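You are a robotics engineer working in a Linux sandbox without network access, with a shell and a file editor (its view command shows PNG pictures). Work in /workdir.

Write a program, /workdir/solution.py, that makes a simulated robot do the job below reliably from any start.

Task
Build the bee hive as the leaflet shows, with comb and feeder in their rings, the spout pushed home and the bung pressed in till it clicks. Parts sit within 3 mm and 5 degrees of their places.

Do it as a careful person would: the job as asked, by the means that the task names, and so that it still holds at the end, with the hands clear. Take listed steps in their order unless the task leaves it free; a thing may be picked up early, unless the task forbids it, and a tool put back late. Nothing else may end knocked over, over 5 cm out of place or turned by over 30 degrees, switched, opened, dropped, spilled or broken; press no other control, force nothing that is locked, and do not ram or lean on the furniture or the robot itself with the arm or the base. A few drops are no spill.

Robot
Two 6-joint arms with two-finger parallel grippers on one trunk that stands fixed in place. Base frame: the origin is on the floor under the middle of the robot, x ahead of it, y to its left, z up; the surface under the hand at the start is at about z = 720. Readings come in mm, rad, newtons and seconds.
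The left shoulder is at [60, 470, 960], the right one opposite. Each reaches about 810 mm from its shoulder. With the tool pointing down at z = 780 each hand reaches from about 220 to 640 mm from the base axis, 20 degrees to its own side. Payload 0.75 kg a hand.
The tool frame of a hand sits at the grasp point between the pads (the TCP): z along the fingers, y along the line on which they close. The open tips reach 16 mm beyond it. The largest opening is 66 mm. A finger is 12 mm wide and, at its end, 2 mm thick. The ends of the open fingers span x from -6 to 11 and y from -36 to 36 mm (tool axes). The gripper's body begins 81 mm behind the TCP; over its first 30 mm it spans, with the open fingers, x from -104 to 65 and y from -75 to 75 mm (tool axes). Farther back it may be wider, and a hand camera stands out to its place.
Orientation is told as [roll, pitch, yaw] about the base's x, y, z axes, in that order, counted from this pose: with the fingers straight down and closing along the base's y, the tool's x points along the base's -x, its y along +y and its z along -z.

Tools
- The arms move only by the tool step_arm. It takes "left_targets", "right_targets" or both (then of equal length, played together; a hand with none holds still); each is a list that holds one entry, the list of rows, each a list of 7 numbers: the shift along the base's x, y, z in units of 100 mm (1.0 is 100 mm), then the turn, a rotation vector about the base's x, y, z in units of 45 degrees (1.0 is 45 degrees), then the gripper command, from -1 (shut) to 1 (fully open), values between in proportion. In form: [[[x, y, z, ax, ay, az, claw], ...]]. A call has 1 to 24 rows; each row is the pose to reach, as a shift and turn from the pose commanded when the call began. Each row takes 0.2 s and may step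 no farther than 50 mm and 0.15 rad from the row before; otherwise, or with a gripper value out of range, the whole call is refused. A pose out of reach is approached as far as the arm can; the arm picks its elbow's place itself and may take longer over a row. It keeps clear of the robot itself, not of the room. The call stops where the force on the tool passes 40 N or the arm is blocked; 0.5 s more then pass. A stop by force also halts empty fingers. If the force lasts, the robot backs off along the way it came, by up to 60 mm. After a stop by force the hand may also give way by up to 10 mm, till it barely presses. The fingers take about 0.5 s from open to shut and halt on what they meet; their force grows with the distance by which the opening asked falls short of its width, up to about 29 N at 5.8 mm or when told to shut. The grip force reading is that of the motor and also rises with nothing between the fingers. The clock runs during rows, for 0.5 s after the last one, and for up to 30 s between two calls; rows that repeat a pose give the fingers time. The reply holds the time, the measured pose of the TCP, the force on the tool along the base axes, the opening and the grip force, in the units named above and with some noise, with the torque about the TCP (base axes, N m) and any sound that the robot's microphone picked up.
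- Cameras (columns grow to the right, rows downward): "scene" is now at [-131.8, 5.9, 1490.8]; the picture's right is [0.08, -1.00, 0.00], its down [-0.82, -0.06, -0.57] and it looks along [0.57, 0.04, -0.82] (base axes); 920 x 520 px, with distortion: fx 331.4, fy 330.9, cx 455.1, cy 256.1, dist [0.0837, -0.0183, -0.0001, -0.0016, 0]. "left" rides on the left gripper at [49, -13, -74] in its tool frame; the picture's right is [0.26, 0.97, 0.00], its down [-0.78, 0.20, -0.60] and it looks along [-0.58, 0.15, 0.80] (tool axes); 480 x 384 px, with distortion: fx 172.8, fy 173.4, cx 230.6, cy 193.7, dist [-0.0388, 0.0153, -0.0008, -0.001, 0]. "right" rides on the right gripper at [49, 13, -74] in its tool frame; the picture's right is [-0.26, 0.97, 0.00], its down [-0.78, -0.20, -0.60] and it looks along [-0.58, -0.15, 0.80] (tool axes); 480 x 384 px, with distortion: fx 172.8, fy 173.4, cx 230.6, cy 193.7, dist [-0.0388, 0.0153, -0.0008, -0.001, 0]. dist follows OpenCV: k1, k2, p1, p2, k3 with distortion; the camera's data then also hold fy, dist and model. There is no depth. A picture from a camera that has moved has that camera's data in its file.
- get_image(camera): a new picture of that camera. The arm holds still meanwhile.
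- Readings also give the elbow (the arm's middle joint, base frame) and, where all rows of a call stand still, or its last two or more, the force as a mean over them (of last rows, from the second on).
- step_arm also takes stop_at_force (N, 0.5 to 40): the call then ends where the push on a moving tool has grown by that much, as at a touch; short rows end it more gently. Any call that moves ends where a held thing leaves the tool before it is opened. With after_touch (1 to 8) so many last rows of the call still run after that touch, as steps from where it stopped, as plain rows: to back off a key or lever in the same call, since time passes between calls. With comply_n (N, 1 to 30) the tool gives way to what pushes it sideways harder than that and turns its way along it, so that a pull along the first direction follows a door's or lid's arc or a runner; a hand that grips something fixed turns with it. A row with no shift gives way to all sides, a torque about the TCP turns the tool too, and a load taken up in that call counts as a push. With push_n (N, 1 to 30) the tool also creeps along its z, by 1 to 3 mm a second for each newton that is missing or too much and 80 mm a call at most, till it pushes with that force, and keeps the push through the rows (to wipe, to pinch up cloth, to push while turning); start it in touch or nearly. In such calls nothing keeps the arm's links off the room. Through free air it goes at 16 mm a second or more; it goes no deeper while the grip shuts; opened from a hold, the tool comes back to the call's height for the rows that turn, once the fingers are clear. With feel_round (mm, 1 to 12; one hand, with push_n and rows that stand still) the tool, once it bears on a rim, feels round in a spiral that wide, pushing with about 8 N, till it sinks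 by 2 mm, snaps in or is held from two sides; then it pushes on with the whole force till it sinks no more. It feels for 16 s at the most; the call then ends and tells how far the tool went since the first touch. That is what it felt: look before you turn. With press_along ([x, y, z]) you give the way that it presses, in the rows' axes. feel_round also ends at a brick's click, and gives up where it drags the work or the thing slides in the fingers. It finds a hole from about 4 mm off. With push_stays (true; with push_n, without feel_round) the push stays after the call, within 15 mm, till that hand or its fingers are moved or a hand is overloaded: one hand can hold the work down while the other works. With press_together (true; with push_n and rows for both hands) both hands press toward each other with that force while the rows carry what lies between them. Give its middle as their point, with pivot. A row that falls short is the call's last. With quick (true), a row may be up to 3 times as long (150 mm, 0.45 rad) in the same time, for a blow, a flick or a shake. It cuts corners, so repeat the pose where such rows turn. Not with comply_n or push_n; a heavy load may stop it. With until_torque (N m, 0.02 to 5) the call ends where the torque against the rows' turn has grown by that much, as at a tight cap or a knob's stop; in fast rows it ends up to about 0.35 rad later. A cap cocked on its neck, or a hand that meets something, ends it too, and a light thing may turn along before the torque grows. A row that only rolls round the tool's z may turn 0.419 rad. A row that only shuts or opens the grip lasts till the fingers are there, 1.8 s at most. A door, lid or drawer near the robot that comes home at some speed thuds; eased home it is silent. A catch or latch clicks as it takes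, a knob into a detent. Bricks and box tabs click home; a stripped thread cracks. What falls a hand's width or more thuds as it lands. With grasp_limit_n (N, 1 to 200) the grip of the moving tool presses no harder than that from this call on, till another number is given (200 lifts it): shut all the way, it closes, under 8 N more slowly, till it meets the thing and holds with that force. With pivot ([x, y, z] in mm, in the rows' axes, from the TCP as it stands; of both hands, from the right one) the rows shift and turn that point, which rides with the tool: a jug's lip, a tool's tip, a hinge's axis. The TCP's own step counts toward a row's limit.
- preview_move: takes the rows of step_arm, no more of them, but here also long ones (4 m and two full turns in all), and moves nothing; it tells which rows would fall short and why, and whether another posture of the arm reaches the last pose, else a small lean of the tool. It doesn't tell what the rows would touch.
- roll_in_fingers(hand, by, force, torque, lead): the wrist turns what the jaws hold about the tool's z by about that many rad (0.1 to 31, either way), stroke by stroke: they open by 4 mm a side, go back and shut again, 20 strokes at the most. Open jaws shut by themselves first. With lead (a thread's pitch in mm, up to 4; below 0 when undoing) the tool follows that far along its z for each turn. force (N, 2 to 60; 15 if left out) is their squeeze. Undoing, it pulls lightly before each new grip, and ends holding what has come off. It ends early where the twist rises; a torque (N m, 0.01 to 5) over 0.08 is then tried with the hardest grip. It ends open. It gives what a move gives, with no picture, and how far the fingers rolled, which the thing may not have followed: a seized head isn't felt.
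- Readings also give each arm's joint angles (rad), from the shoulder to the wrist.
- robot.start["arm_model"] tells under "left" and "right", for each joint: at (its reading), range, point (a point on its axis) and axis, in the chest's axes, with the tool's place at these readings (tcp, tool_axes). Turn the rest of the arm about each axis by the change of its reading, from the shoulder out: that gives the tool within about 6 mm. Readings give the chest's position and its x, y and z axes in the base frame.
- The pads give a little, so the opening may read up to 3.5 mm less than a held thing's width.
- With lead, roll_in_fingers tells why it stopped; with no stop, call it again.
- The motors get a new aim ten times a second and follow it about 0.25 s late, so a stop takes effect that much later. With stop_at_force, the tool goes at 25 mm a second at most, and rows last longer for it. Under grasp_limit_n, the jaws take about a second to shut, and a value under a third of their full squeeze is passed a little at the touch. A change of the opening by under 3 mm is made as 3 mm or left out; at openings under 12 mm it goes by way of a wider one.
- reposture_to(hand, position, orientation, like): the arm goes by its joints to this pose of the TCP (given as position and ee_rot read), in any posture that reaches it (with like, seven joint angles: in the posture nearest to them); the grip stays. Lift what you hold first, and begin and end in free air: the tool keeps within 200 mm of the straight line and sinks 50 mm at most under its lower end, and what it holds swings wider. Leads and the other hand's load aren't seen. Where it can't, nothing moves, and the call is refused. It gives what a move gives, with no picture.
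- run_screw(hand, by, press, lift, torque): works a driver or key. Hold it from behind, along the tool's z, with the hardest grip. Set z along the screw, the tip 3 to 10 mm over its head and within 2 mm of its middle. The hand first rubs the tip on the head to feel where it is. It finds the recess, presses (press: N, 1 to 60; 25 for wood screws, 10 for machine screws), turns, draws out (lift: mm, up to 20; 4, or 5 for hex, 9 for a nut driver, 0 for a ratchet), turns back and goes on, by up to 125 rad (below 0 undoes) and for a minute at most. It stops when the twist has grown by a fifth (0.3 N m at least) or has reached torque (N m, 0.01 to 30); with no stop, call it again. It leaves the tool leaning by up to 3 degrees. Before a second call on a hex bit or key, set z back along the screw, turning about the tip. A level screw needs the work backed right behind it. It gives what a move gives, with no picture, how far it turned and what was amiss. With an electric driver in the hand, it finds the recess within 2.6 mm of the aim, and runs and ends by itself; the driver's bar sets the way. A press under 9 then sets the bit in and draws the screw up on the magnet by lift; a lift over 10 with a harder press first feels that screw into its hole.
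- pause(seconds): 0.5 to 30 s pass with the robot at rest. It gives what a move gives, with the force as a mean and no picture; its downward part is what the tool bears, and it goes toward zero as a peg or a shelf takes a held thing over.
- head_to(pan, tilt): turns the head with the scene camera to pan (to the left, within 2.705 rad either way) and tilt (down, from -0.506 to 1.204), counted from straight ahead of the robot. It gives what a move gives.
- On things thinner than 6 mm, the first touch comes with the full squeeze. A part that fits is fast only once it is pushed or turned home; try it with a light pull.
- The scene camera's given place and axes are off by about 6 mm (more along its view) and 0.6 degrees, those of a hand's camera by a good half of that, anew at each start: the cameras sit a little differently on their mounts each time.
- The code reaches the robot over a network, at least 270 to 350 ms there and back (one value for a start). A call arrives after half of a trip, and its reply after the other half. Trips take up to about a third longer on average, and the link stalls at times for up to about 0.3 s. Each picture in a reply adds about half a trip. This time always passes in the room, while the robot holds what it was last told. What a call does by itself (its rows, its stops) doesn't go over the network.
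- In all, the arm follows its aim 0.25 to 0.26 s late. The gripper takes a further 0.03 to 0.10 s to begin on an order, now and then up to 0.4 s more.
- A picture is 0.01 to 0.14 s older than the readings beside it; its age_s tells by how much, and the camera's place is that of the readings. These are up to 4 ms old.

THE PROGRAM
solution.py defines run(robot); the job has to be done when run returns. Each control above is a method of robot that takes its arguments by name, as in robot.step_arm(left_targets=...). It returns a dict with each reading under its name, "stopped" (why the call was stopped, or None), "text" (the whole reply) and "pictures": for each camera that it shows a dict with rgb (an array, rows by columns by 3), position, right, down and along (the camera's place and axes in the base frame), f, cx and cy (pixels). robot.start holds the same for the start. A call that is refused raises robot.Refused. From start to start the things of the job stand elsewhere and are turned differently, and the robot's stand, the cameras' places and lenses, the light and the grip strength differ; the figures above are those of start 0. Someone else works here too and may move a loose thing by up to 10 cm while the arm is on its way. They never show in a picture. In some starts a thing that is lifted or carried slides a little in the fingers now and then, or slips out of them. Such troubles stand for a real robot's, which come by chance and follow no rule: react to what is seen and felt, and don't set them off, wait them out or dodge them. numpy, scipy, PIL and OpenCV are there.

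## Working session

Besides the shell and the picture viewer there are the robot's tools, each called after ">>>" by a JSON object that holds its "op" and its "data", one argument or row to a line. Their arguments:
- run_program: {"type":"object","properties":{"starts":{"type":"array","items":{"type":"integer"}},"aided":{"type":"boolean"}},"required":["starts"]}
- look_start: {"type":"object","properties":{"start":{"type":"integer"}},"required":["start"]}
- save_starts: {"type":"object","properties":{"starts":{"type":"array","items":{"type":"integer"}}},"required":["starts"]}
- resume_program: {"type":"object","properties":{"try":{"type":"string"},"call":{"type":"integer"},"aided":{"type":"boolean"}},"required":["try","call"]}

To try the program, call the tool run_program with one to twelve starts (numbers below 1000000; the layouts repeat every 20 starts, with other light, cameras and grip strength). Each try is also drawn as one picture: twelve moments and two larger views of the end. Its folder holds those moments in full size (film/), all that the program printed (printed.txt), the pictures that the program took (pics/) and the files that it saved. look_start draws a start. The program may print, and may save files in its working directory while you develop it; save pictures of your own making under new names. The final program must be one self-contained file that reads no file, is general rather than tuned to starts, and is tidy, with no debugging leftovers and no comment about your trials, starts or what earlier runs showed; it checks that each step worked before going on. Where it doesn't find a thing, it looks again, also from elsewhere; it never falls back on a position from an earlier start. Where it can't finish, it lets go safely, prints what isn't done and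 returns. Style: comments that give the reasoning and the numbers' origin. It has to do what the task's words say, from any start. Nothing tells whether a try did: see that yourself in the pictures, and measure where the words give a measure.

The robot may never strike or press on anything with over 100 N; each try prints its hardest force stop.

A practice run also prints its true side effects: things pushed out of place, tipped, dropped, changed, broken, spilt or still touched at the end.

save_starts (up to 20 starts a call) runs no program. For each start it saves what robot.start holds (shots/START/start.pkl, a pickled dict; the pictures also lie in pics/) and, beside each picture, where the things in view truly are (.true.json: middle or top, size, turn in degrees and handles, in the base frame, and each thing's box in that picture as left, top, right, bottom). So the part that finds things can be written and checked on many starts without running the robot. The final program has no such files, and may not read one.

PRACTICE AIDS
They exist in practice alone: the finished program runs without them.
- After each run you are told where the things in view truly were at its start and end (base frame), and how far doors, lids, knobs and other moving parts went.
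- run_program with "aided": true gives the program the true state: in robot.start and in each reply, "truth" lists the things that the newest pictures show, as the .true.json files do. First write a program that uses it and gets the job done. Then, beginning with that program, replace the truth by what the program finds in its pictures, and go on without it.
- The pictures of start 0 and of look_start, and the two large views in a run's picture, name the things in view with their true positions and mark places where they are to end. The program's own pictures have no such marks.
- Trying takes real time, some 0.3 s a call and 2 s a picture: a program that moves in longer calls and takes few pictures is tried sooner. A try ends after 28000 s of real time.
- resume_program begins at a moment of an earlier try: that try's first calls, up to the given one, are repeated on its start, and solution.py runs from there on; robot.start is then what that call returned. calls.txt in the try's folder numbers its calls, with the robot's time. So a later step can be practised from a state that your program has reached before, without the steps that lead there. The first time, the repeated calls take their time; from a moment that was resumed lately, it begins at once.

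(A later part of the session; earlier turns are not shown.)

```bash
cd /workdir; dev/n.sh 022_start45 112 140 all | head -30; echo; dev/n.sh 022_start56 50 | head -150
```

```text
[112]   track left blue frame ok met 0.56 sc 0.70 sh 0.88 chi 1 r [0.1 0.2 0.5] [-0.1  0.1  0.1]
[112]   miss blue frame [-1.1  0.5  0.7] 0.11
[114] === step 5 ('spout',) t=269 cpu=36
[114]   to_go spout [-28.8 107.9 106.2]
[114] plan spout left G [17.  0. 27.] z [-1.  0. -0.] goal [418. 232. 739.]
[116]   track left spout ok met 0.49 sc 0.39 sh 0.88 chi 1 r [-0.4 -0.3 -0.6] [ 0.5 -0.6  0. ]
[117]   settle left True [-0.7 -0.2 -0.6]
[119] grip left (0, 10) 20.70 8.30
[121] grip left (34,) 33.70 0.00
[122] plan spout left G [ 9.  0. 35.] z [-0.98  0.   -0.17] goal [381.  85. 768.]
[124]   track left spout ok met 0.50 sc 0.47 sh 1.00 chi 2 r [-2.3  3.  -3.3] [ 0.4 -0.1  0.3]
[128]   settle left False [ 0.6  0.2 -0. ]
[130]   settle left True [ 1.  -0.3  0.5]
[131] grip left (0, 200) 34.40 32.00
[131] SETBACK the fingers missed the spout
[133] grip left (48.4,) 48.50 0.00
[136] === step 5 ('spout',) t=310 cpu=38
[136]   to_go spout [-29.2 100.6 110.4]
[136] SETBACK no way to grasp the spout
[136] SETBACK no way to grasp the spout
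[137] === step 5 ('spout',) t=310 cpu=40
[137]   to_go spout [-29.2 100.6 110.4]
[137] SETBACK no way to grasp the spout
[137] SETBACK no way to grasp the spout
[138] === step 5 ('spout',) t=310 cpu=42
[138]   to_go spout [-29.2 100.6 110.4]
[138] SETBACK no way to grasp the spout
[138] SETBACK no way to grasp the spout
[139] === step 5 ('spout',) t=310 cpu=44
[139]   to_go spout [-29.2 100.6 110.4]

[50]   search scene comb [(0.39, [593.0, 379.0]), (0.38, [594.0, 379.0])]
[50] === step 3 ('comb',) t=128 cpu=20
[50]   miss comb [169.5 296.5 -17.9] 0.23
[50] plan comb left G [ 3. -1. 22.] z [ 0. -0. -1.] goal [417.  81. 747.]
[56] grip left (0, 200) 47.20 27.10
[65]   to_go comb [0.6 0.2 0.8]
[67]   to_go comb [1.1 0.1 0.5]
[68] grip left (60,) 60.10 0.00
[71]   track right comb FAIL met 0.18 sc 0.23 sh 1.00 chi -1
[71]   miss comb [-3.1  0.5  2. ] 5.23
[71] SETBACK the comb is not seated
[74] === step 3 ('comb',) t=177 cpu=24
[76]   miss comb [-0.3 -0.8  5.1] 9.88
[76] plan comb left G [ 3. -1. 22.] z [ 0. -0. -1.] goal [417.  82. 747.]
[81] grip left (0, 200) 46.40 26.70
[87]   track right comb FAIL met 0.20 sc 0.16 sh 0.70 chi -1
[89]   track right comb FAIL met 0.18 sc 0.11 sh 0.31 chi -1
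[90]   to_go comb [ 0.6 -0.5  6.3]
[91]   to_go comb [ 0.8 -0.1  6. ]
[92]   to_go comb [1.1 1.4 4. ]
[93]   to_go comb [-0.1  0.7  1.4]
[94] grip left (60,) 60.10 0.10
[97]   miss comb [0.5 1.8 0.2] 0.25
[100] === step 4 ('blue frame',) t=238 cpu=30
[100]   miss blue frame [-284.  -204.1  -19.3] 139.93
[100] plan blue frame left G [  3. -54.  50.] z [ 0.  0. -1.] goal [418.  81. 747.]
[105] grip left (0, 200) 17.60 27.20
[115]   to_go blue frame [-0.6  1.3  9.5]
[116]   to_go blue frame [-1.8 -1.9  3.1]
[118]   to_go blue frame [ 0.1 -0.3  0.4]
[119] grip left (30.0,) 29.60 0.10
[125]   miss blue frame [0.6 1.2 0.1] 0.52
[127]   search scene spout [(0.38, [386.0, 266.0]), (0.28, [384.0, 263.0])]
[127] === step 5 ('spout',) t=299 cpu=35
[127]   to_go spout [-31.1 120.2  88.9]
[127] plan spout left G [17.  0. 27.] z [-1.  0. -0.] goal [404. 262. 739.]
[133]   settle left False [ 1.6 -0.3 -1.4]
[135] grip left (0, 10) 20.70 7.70
[137] grip left (34,) 33.50 0.00
[138] plan spout left G [ 9.  0. 35.] z [-0.98  0.   -0.17] goal [384. 114. 770.]
[143] grip left (0, 200) 20.70 26.60
[155]   to_go spout [-1.8  0.2 18.6]
[160]   settle left False [-0.4  0.6 -1.3]
[163]   to_go spout [ 0.1  0.6 13.3]
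[166] grip left (34,) 34.30 0.20
[169]   to_go spout [-0.1  0.7 12.4]
[169] plan blue frame left G [  4. -74.  30.] z [-0.17  0.   -0.98] goal [416.  82. 747.]
[175] grip left (0,) 45.20 26.90
[177] grip left (0,) 45.20 27.60
[178] grip left (57.2,) 57.30 0.10
[180]   miss spout [-0.1  0.1  1.3] 0.95
[182] === step 6 ('green frame',) t=406 cpu=42
[182]   miss green frame [189.3  65.7 -79. ] 37.61
[182] plan green frame left G [54. -3. 35.] z [-0. -0. -1.] goal [413.  85. 807.]
[187] grip left (0, 200) 17.60 27.60
[196]   to_go green frame [ 0.5 -0.1  5.7]
[198]   to_go green frame [ 0.5  0.  -0.5]
[199] grip left (30.0,) 30.40 0.00
[202]   miss green frame [ 0.1 -0.2 -0.5] 0.31
[205] === step 7 ('first yellow frame',) t=454 cpu=45
[205]   miss first yellow frame [  30.6  237.1 -123.9] 68.83
[205] plan first yellow frame right G [ 1. 54. 30.] z [-0.5   0.   -0.87] goal [414.  84. 852.]
[212]   settle right False [ 1.3 -0.2 -0.1]
[213] grip right (0, 200) 17.60 26.40
[222]   to_go first yellow frame [-1.8  1.3 10.7]
[223]   to_go first yellow frame [ 1.8 -0.8  1.8]
[225]   to_go first yellow frame [-0.6 -0.6  0.8]
[226] grip right (30.0,) 30.40 0.00
[229]   miss first yellow frame [-0.8 -0.7  0.7] 0.51
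[232] === step 8 ('second yellow frame',) t=513 cpu=50
[232]   miss second yellow frame [-308.5 -256.6 -166. ] 39.34
[232] plan second yellow frame right G [ -1. -54.  30.] z [ 0.5   0.   -0.87] goal [414.  84. 892.]
[238] grip right (0, 200) 17.60 26.80
[245]   track right second yellow frame FAIL met 0.27 sc 0.01 sh 0.16 chi -1
[246]   track left first yellow frame FAIL met 0.19 sc 0.22 sh 0.59 chi -1
[246]   track left second yellow frame FAIL met 0.26 sc 0.41 sh 0.93 chi -1
[246] SETBACK the second yellow frame is not to be seen in the hand
[250]   track right second yellow frame FAIL met 0.30 sc 0.04 sh 0.27 chi -1
[253] grip right (30.0,) 30.40 0.10
[257] === step 8 ('second yellow frame',) t=576 cpu=54
[259]   miss second yellow frame [-303.  -258.4 -165.9] 39.70
[259] plan second yellow frame right G [ -1. -54.  30.] z [ 0.5   0.   -0.87] goal [414.  84. 892.]
[265] grip right (0, 200) 17.60 26.70
[269] SOUND heard: thud
[269] STOPPED stopped in row 7 (right hand): the held thing left the tool; the commanded pose is now the measured one
[269] SETBACK the right arm stopped in row 7 (right hand): the held thing left the tool; the commanded pose is now the measured one
[270]   to_go second yellow frame [-303.9 -259.     8.5]
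[271] grip right (14.0,) 14.00 0.00
[275] === step 8 ('second yellow frame',) t=618 cpu=57
[277]   miss second yellow frame [-303.5 -260.6 -166.3] 38.76
[277] plan second yellow frame right G [ -1. -54.  30.] z [ 0.5   0.   -0.87] goal [415.  84. 892.]
[287] grip right (0, 200) 17.60 26.80
[297]   track left first yellow frame FAIL met 0.30 sc 0.18 sh 0.42 chi -1
[298]   to_go second yellow frame [ 3.  -1.8 15.4]
[299]   to_go second yellow frame [ 3.1 -3.4 11.8]
[300]   to_go second yellow frame [ 2.6  4.2 12.1]
[301]   to_go second yellow frame [ 2.3  5.1 11.4]
[306]   track left first yellow frame FAIL met 0.35 sc 0.13 sh 0.31 chi -1
[307]   to_go second yellow frame [ 2.4 -1.1 10.1]
[308]   to_go second yellow frame [-0.1 -1.7  3.1]
[310]   to_go second yellow frame [ 0.7 -0.1  3.1]
[311] grip right (30.0,) 30.40 0.00
[314]   miss second yellow frame [0.9 0.2 0.6] 0.67
[317] === step 9 ('feeder',) t=714 cpu=63
[317]   miss feeder [   0.4 -249.1 -169.2] 0.41
[317] plan feeder right G [ 6. -2. 24.] z [-0.47  0.17 -0.87] goal [415.  84. 897.]
[325] grip right (0, 200) 32.00 26.80
[336]   to_go feeder [0.5 1.3 0.6]
[338]   to_go feeder [1.5 0.9 0.2]
[339] grip right (45,) 45.20 0.10
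[342]   miss feeder [1.9 0.6 0.6] 0.85
[346] === step 10 ('lid',) t=782 cpu=68
[346]   miss lid [-194.1 -423.  -206.6] 35.88
[346] plan lid right G [ -4. -49.  34.] z [ 0.77  0.   -0.64] goal [414.  83. 932.]
[353]   settle right False [ 0.1 -0.7  1.5]
[356] grip right (0, 200) 17.60 27.10
[362]   track right lid FAIL met 0.38 sc 0.02 sh 0.19 chi -1
[366]   to_go lid [ 2.  -1.6 11. ]
[367]   to_go lid [ 1.  -1.3  7.5]
[369]   to_go lid [ 0.5 -0.9  3.9]
[370] grip right (30,) 30.40 0.10
[373]   miss lid [ 0.5 -0.2  0.4] 0.35
[376] === step 11 ('bung',) t=848 cpu=71
[376]   to_go bung [-108.1 -213.3 -217.1]
[376] plan bung left G [-0.  1. 33.] z [ 0.09 -0.49 -0.87] goal [415.  84. 936.]
[384] grip left (0, 200) 26.10 27.20
[387] SETBACK no clear way for the left arm
[392]   track left bung FAIL met 0.31 sc 0.29 sh 0.60 chi -1
[393]   to_go bung [ 2.4  8.  32.5]
[396]   to_go bung [0.4 1.4 9.1]
[397]   press [ -0.  -0. -12.] [416.4  84.9 970.1] [2.55, -3.72, 15.01]
[397]   to_go bung [0.7 2.4 4. ]
[398]   press [ -0.  -0. -18.] [415.6  85.2 967.5] [1.45, -3.11, 22.09]
[398]   to_go bung [0.3 3.4 1.4]
[399]   press [ -0.  -0. -23.] [415.6  85.5 966.4] [3.66, -4.89, 31.32]
[399]   to_go bung [0.4 3.6 0.4]
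[400]   press [ -0.  -0. -27.] [415.7  85.5 966.3] [1.6, -4.22, 36.82]
[400]   to_go bung [0.6 3.6 0.3]
[401]   press [0. 0. 0.] [415.3  86.  966.7] [0.7, -1.54, 1.83]
[401]   to_go bung [0.4 4.3 0.6]
[402] grip left (39.6,) 40.20 0.00
[405]   miss bung [0.  1.3 2.8] 0.49
[405] SETBACK the bung is not seated
[408] === step 11 ('bung',) t=921 cpu=76
[410]   to_go bung [0.2 0.5 2.1]
[410] plan bung left G [ 0. -2. 33.] z [ 0.03 -0.17 -0.98] goal [415.  86. 938.]
[415] grip left (0, 200) 26.10 27.20
[415]   to_go bung [0.6 0.3 2.5]
[416]   press [ -0.  -0. -12.] [413.8  87.1 971.3] [1.78, -2.97, 18.28]
[416]   to_go bung [0.7 0.3 2.3]
```

```bash
cd /workdir; dev/n.sh 022_start56 416 | head -20; cd dev; cat > h4.py <<'EOF'
from lib import *
R=Run(sys.argv[1]); a,b=int(sys.argv[2]),int(sys.argv[3])
est={}
for e in R.tracks:
    if e['name']=='spout': est[e['n']]=e
for e in R.log:
    if e['kind']=='call' and a<=e['n']<=b and 'truth' in e['rep']:
        tr={t['name']:t for t in e['rep']['truth']}
        if 'entrance spout' in tr and 'blue brood frame' in tr:
            s,B=tr['entrance spout'],tr['blue brood frame']
            F=shift(*B['centre'][:2],746)@turn(Z,B['yaw']); c=apply(inv(F),np.array(s['centre']))-(0,-68.5,23)
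            out=f"{e['n']} {e['f'][:4]} {e['kw'].get('camera','')} true side %.1f up %.1f togo %.1f yaw %.0f tilt %s"%(c[0],c[2],-c[1],wrap(s['yaw']-B['yaw']),s['tilt'])+f" hive {B['centre'][:2]} {B['yaw']} z {s['foot_top_z']}"
            if e['n'] in est:
                w=R.world(est[e['n']]); w.track(R.pic(e['n']),'spout'); T=w.relative('blue frame','spout')[0]; c=apply(T,22*Z)-(0,-68.5,23)
                out+=' | est side %.1f up %.1f togo %.1f axis %s'%(c[0],c[2],-c[1],(T[:3,2]/DEG)[[0,2]].round(1))
            if e['f']=='get_image': print(out)
EOF
python3 h4.py 022_start21 136 320
```

```text
[416]   press [ -0.  -0. -12.] [413.8  87.1 971.3] [1.78, -2.97, 18.28]
[416]   to_go bung [0.7 0.3 2.3]
[417]   press [ -0.  -0. -18.] [413.3  87.1 969.2] [0.53, -2.71, 22.49]
[417]   to_go bung [0.3 0.8 0.2]
[418]   press [ -0.  -0. -23.] [413.4  87.4 965.5] [3.63, -5.03, 33.87]
[418]   to_go bung [ 0.6  1.2 -3.5]
[419]   press [0. 0. 0.] [412.7  87.9 965.8] [0.92, -1.57, 0.51]
[419]   to_go bung [ 0.2  2.  -3.2]
[420] grip left (39.6,) 40.20 0.10
[423]   miss bung [ 0.3 -0.  -0.4] 3.14
137 get_ right true side -64.6 up -6.0 togo 119.4 yaw 60 tilt 90 hive [403.0, -45.0] -150.0 z [752.0, 775.0]
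139 get_ left true side -0.5 up -1.0 togo 36.3 yaw 0 tilt 89 hive [403.0, -45.0] -150.0 z [757.0, 780.0] | est side 0.8 up -0.7 togo 37.0 axis [0.2 0.1]
140 get_ right true side -0.5 up -1.0 togo 36.3 yaw 0 tilt 89 hive [403.0, -45.0] -150.0 z [757.0, 780.0] | est side 0.8 up -0.6 togo 37.1 axis [0.2 0.1]
142 get_ left true side -0.8 up -2.0 togo 18.8 yaw 0 tilt 89 hive [403.0, -45.0] -150.0 z [756.0, 779.0] | est side 0.5 up -1.4 togo 19.8 axis [0.1 0.3]
148 get_ right true side -0.8 up -1.0 togo 18.8 yaw 0 tilt 90 hive [404.0, -46.0] -150.0 z [757.0, 780.0]
150 get_ left true side 0.1 up -1.0 togo 19.3 yaw 0 tilt 90 hive [404.0, -46.0] -150.0 z [756.0, 779.0] | est side 0.3 up -0.2 togo 20.6 axis [ 0.4 -0.1]
153 get_ right true side -0.3 up 0.0 togo 18.0 yaw 0 tilt 90 hive [404.0, -47.0] -150.0 z [757.0, 780.0]
155 get_ left true side -0.8 up -1.0 togo 18.8 yaw 0 tilt 90 hive [404.0, -47.0] -150.0 z [757.0, 780.0] | est side -0.8 up 0.2 togo 19.5 axis [-0.1 -0.2]
159 get_ right true side 1.0 up -1.0 togo 19.8 yaw 0 tilt 90 hive [405.0, -49.0] -150.0 z [757.0, 780.0]
161 get_ left true side -0.3 up 3.0 togo 18.0 yaw 0 tilt 90 hive [405.0, -49.0] -150.0 z [760.0, 783.0] | est side -0.2 up 3.4 togo 18.4 axis [0. 0.]
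167 get_ right true side 1.7 up -1.0 togo 22.5 yaw -1 tilt 89 hive [406.0, -51.0] -150.0 z [757.0, 780.0]
169 get_ left true side 1.3 up -3.0 togo 21.2 yaw 0 tilt 89 hive [406.0, -51.0] -150.0 z [754.0, 777.0] | est side 1.8 up -2.7 togo 22.5 axis [-0.1  0.4]
175 get_ right true side 1.0 up -4.0 togo 19.8 yaw 0 tilt 90 hive [407.0, -52.0] -150.0 z [754.0, 777.0]
177 get_ left true side -0.0 up -2.0 togo 21.5 yaw 0 tilt 90 hive [407.0, -52.0] -150.0 z [755.0, 778.0] | est side -1.0 up -1.6 togo 21.9 axis [0.  0.4]
183 get_ right true side -1.1 up -2.0 togo 17.5 yaw 0 tilt 90 hive [407.0, -52.0] -150.0 z [756.0, 779.0]
185 get_ left true side 1.5 up -3.0 togo 19.0 yaw 0 tilt 90 hive [407.0, -52.0] -150.0 z [755.0, 778.0] | est side 1.9 up -2.2 togo 19.7 axis [0.3 0.2]
191 get_ right true side 1.5 up 0.0 togo 19.0 yaw 0 tilt 90 hive [407.0, -53.0] -150.0 z [757.0, 780.0]
195 get_ left true side -63.0 up -8.0 togo 122.6 yaw 58 tilt 90 hive [407.0, -53.0] -150.0 z [750.0, 773.0] | est side -64.4 up -8.7 togo 123.2 axis [48.8  0.6]
202 get_ scene true side -62.8 up -30.0 togo 126.2 yaw 59 tilt 90 hive [407.0, -53.0] -150.0 z [727.0, 751.0]
204 get_ left true side -62.8 up -30.0 togo 126.2 yaw 59 tilt 90 hive [407.0, -53.0] -150.0 z [727.0, 751.0] | est side -63.4 up -31.1 togo 126.8 axis [48.4 -0.1]
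206 get_ left true side -62.8 up -30.0 togo 126.2 yaw 59 tilt 90 hive [407.0, -53.0] -150.0 z [727.0, 751.0] | est side -63.2 up -31.2 togo 126.1 axis [48.7 -0. ]
213 get_ right true side -62.9 up -7.0 togo 128.4 yaw 58 tilt 90 hive [407.0, -53.0] -150.0 z [750.0, 774.0]
215 get_ left true side 0.0 up -1.0 togo 35.4 yaw 0 tilt 89 hive [407.0, -53.0] -150.0 z [756.0, 780.0] | est side -0.3 up -0.6 togo 35.6 axis [0.2 0.6]
216 get_ right true side 0.0 up -1.0 togo 35.4 yaw 0 tilt 89 hive [407.0, -53.0] -150.0 z [756.0, 780.0] | est side -0.3 up -0.5 togo 35.6 axis [0.2 0.6]
218 get_ left true side 0.1 up -2.0 togo 19.3 yaw 0 tilt 89 hive [407.0, -53.0] -150.0 z [755.0, 780.0] | est side 0.1 up -0.9 togo 19.9 axis [-0.1  0.2]
223 get_ right true side 2.3 up -1.0 togo 19.5 yaw 0 tilt 90 hive [408.0, -55.0] -150.0 z [756.0, 780.0]
225 get_ left true side 2.5 up 1.0 togo 17.2 yaw 0 tilt 91 hive [408.0, -55.0] -150.0 z [758.0, 783.0] | est side 2.3 up 1.9 togo 18.2 axis [-0.1 -0.4]
231 get_ right true side 1.3 up -2.0 togo 21.2 yaw 0 tilt 90 hive [409.0, -57.0] -150.0 z [754.0, 779.0]
233 get_ left true side 0.5 up -2.0 togo 20.7 yaw 0 tilt 90 hive [409.0, -57.0] -150.0 z [755.0, 779.0] | est side 0.0 up -1.8 togo 21.6 axis [-0.2  0.1]
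239 get_ right true side 1.0 up -2.0 togo 19.8 yaw 0 tilt 90 hive [409.0, -58.0] -150.0 z [754.0, 779.0]
241 get_ left true side 1.5 up 1.0 togo 19.0 yaw 0 tilt 90 hive [409.0, -58.0] -150.0 z [757.0, 782.0] | est side 1.4 up 0.8 togo 19.2 axis [-0.  0.]
246 get_ right true side -0.1 up -1.0 togo 19.0 yaw -1 tilt 90 hive [409.0, -58.0] -149.0 z [756.0, 781.0]
248 get_ left true side -0.6 up -2.0 togo 19.8 yaw -1 tilt 90 hive [409.0, -58.0] -149.0 z [754.0, 779.0] | est side -0.5 up -2.0 togo 19.4 axis [-0.1  0.2]
254 get_ right true side -0.1 up -3.0 togo 19.0 yaw 0 tilt 90 hive [409.0, -58.0] -149.0 z [754.0, 779.0]
256 get_ left true side -1.4 up -1.0 togo 19.3 yaw 0 tilt 90 hive [409.0, -58.0] -149.0 z [755.0, 780.0] | est side -1.1 up -0.8 togo 19.7 axis [ 0.  -0.2]
261 get_ right true side -0.9 up -2.0 togo 18.4 yaw -1 tilt 90 hive [409.0, -58.0] -149.0 z [755.0, 779.0]
263 get_ left true side 1.1 up -2.0 togo 20.9 yaw 0 tilt 90 hive [409.0, -58.0] -149.0 z [755.0, 779.0] | est side 1.8 up -1.3 togo 22.0 axis [0.1 0.4]
269 get_ right true side 1.3 up -1.0 togo 18.6 yaw 0 tilt 90 hive [409.0, -58.0] -149.0 z [755.0, 780.0]
273 get_ left true side -66.0 up -7.0 togo 128.7 yaw 58 tilt 91 hive [409.0, -58.0] -149.0 z [749.0, 774.0] | est side -65.2 up -8.6 togo 129.8 axis [48.6  0.4]
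280 get_ scene true side -66.2 up -30.0 togo 130.9 yaw 58 tilt 90 hive [409.0, -58.0] -149.0 z [726.0, 752.0]
282 get_ left true side -66.2 up -30.0 togo 130.9 yaw 58 tilt 90 hive [409.0, -58.0] -149.0 z [726.0, 752.0] | est side -64.1 up -31.1 togo 131.5 axis [48.8 -0. ]
284 get_ left true side -66.2 up -30.0 togo 130.9 yaw 58 tilt 90 hive [409.0, -58.0] -149.0 z [726.0, 752.0] | est side -64.5 up -31.0 togo 131.4 axis [48.7  0. ]
290 get_ right true side -67.2 up -7.0 togo 132.6 yaw 58 tilt 90 hive [409.0, -58.0] -149.0 z [749.0, 775.0]
292 get_ left true side -1.8 up 0.0 togo 35.4 yaw -1 tilt 89 hive [409.0, -58.0] -149.0 z [755.0, 782.0] | est side -0.7 up 0.3 togo 36.3 axis [-0.2  0.7]
293 get_ right true side -1.8 up 0.0 togo 35.4 yaw -1 tilt 89 hive [409.0, -58.0] -149.0 z [755.0, 782.0] | est side -0.7 up 0.3 togo 36.3 axis [-0.2  0.7]
295 get_ left true side -1.1 up -3.0 togo 20.7 yaw -1 tilt 90 hive [409.0, -58.0] -149.0 z [753.0, 779.0] | est side 0.2 up -2.4 togo 21.1 axis [-0.   0.2]
300 get_ right true side -0.6 up -1.0 togo 19.8 yaw -1 tilt 90 hive [410.0, -59.0] -149.0 z [756.0, 781.0]
302 get_ left true side -0.6 up 0.0 togo 19.8 yaw -1 tilt 90 hive [410.0, -59.0] -149.0 z [756.0, 782.0] | est side -1.1 up 0.4 togo 20.0 axis [-0.3 -0.1]
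306 get_ right true side 1.8 up -2.0 togo 17.8 yaw 0 tilt 90 hive [410.0, -59.0] -149.0 z [754.0, 780.0]
308 get_ left true side 1.3 up -2.0 togo 18.6 yaw 0 tilt 90 hive [410.0, -59.0] -149.0 z [754.0, 780.0] | est side 0.9 up -1.9 togo 19.3 axis [-0.2  0.2]
313 get_ right true side 0.3 up -1.0 togo 14.5 yaw 0 tilt 90 hive [409.0, -58.0] -149.0 z [755.0, 781.0]
315 get_ right true side -0.1 up -1.0 togo 13.1 yaw 0 tilt 90 hive [409.0, -59.0] -149.0 z [755.0, 781.0]
318 get_ left true side -0.9 up -1.0 togo 12.6 yaw 0 tilt 90 hive [409.0, -59.0] -149.0 z [755.0, 781.0] | est side 0.4 up -1.7 togo 12.7 axis [0.7 0.1]
319 get_ right true side -0.9 up -1.0 togo 12.6 yaw 0 tilt 90 hive [409.0, -59.0] -149.0 z [755.0, 781.0] | est side 0.3 up -1.7 togo 12.9 axis [0.6 0. ]
```

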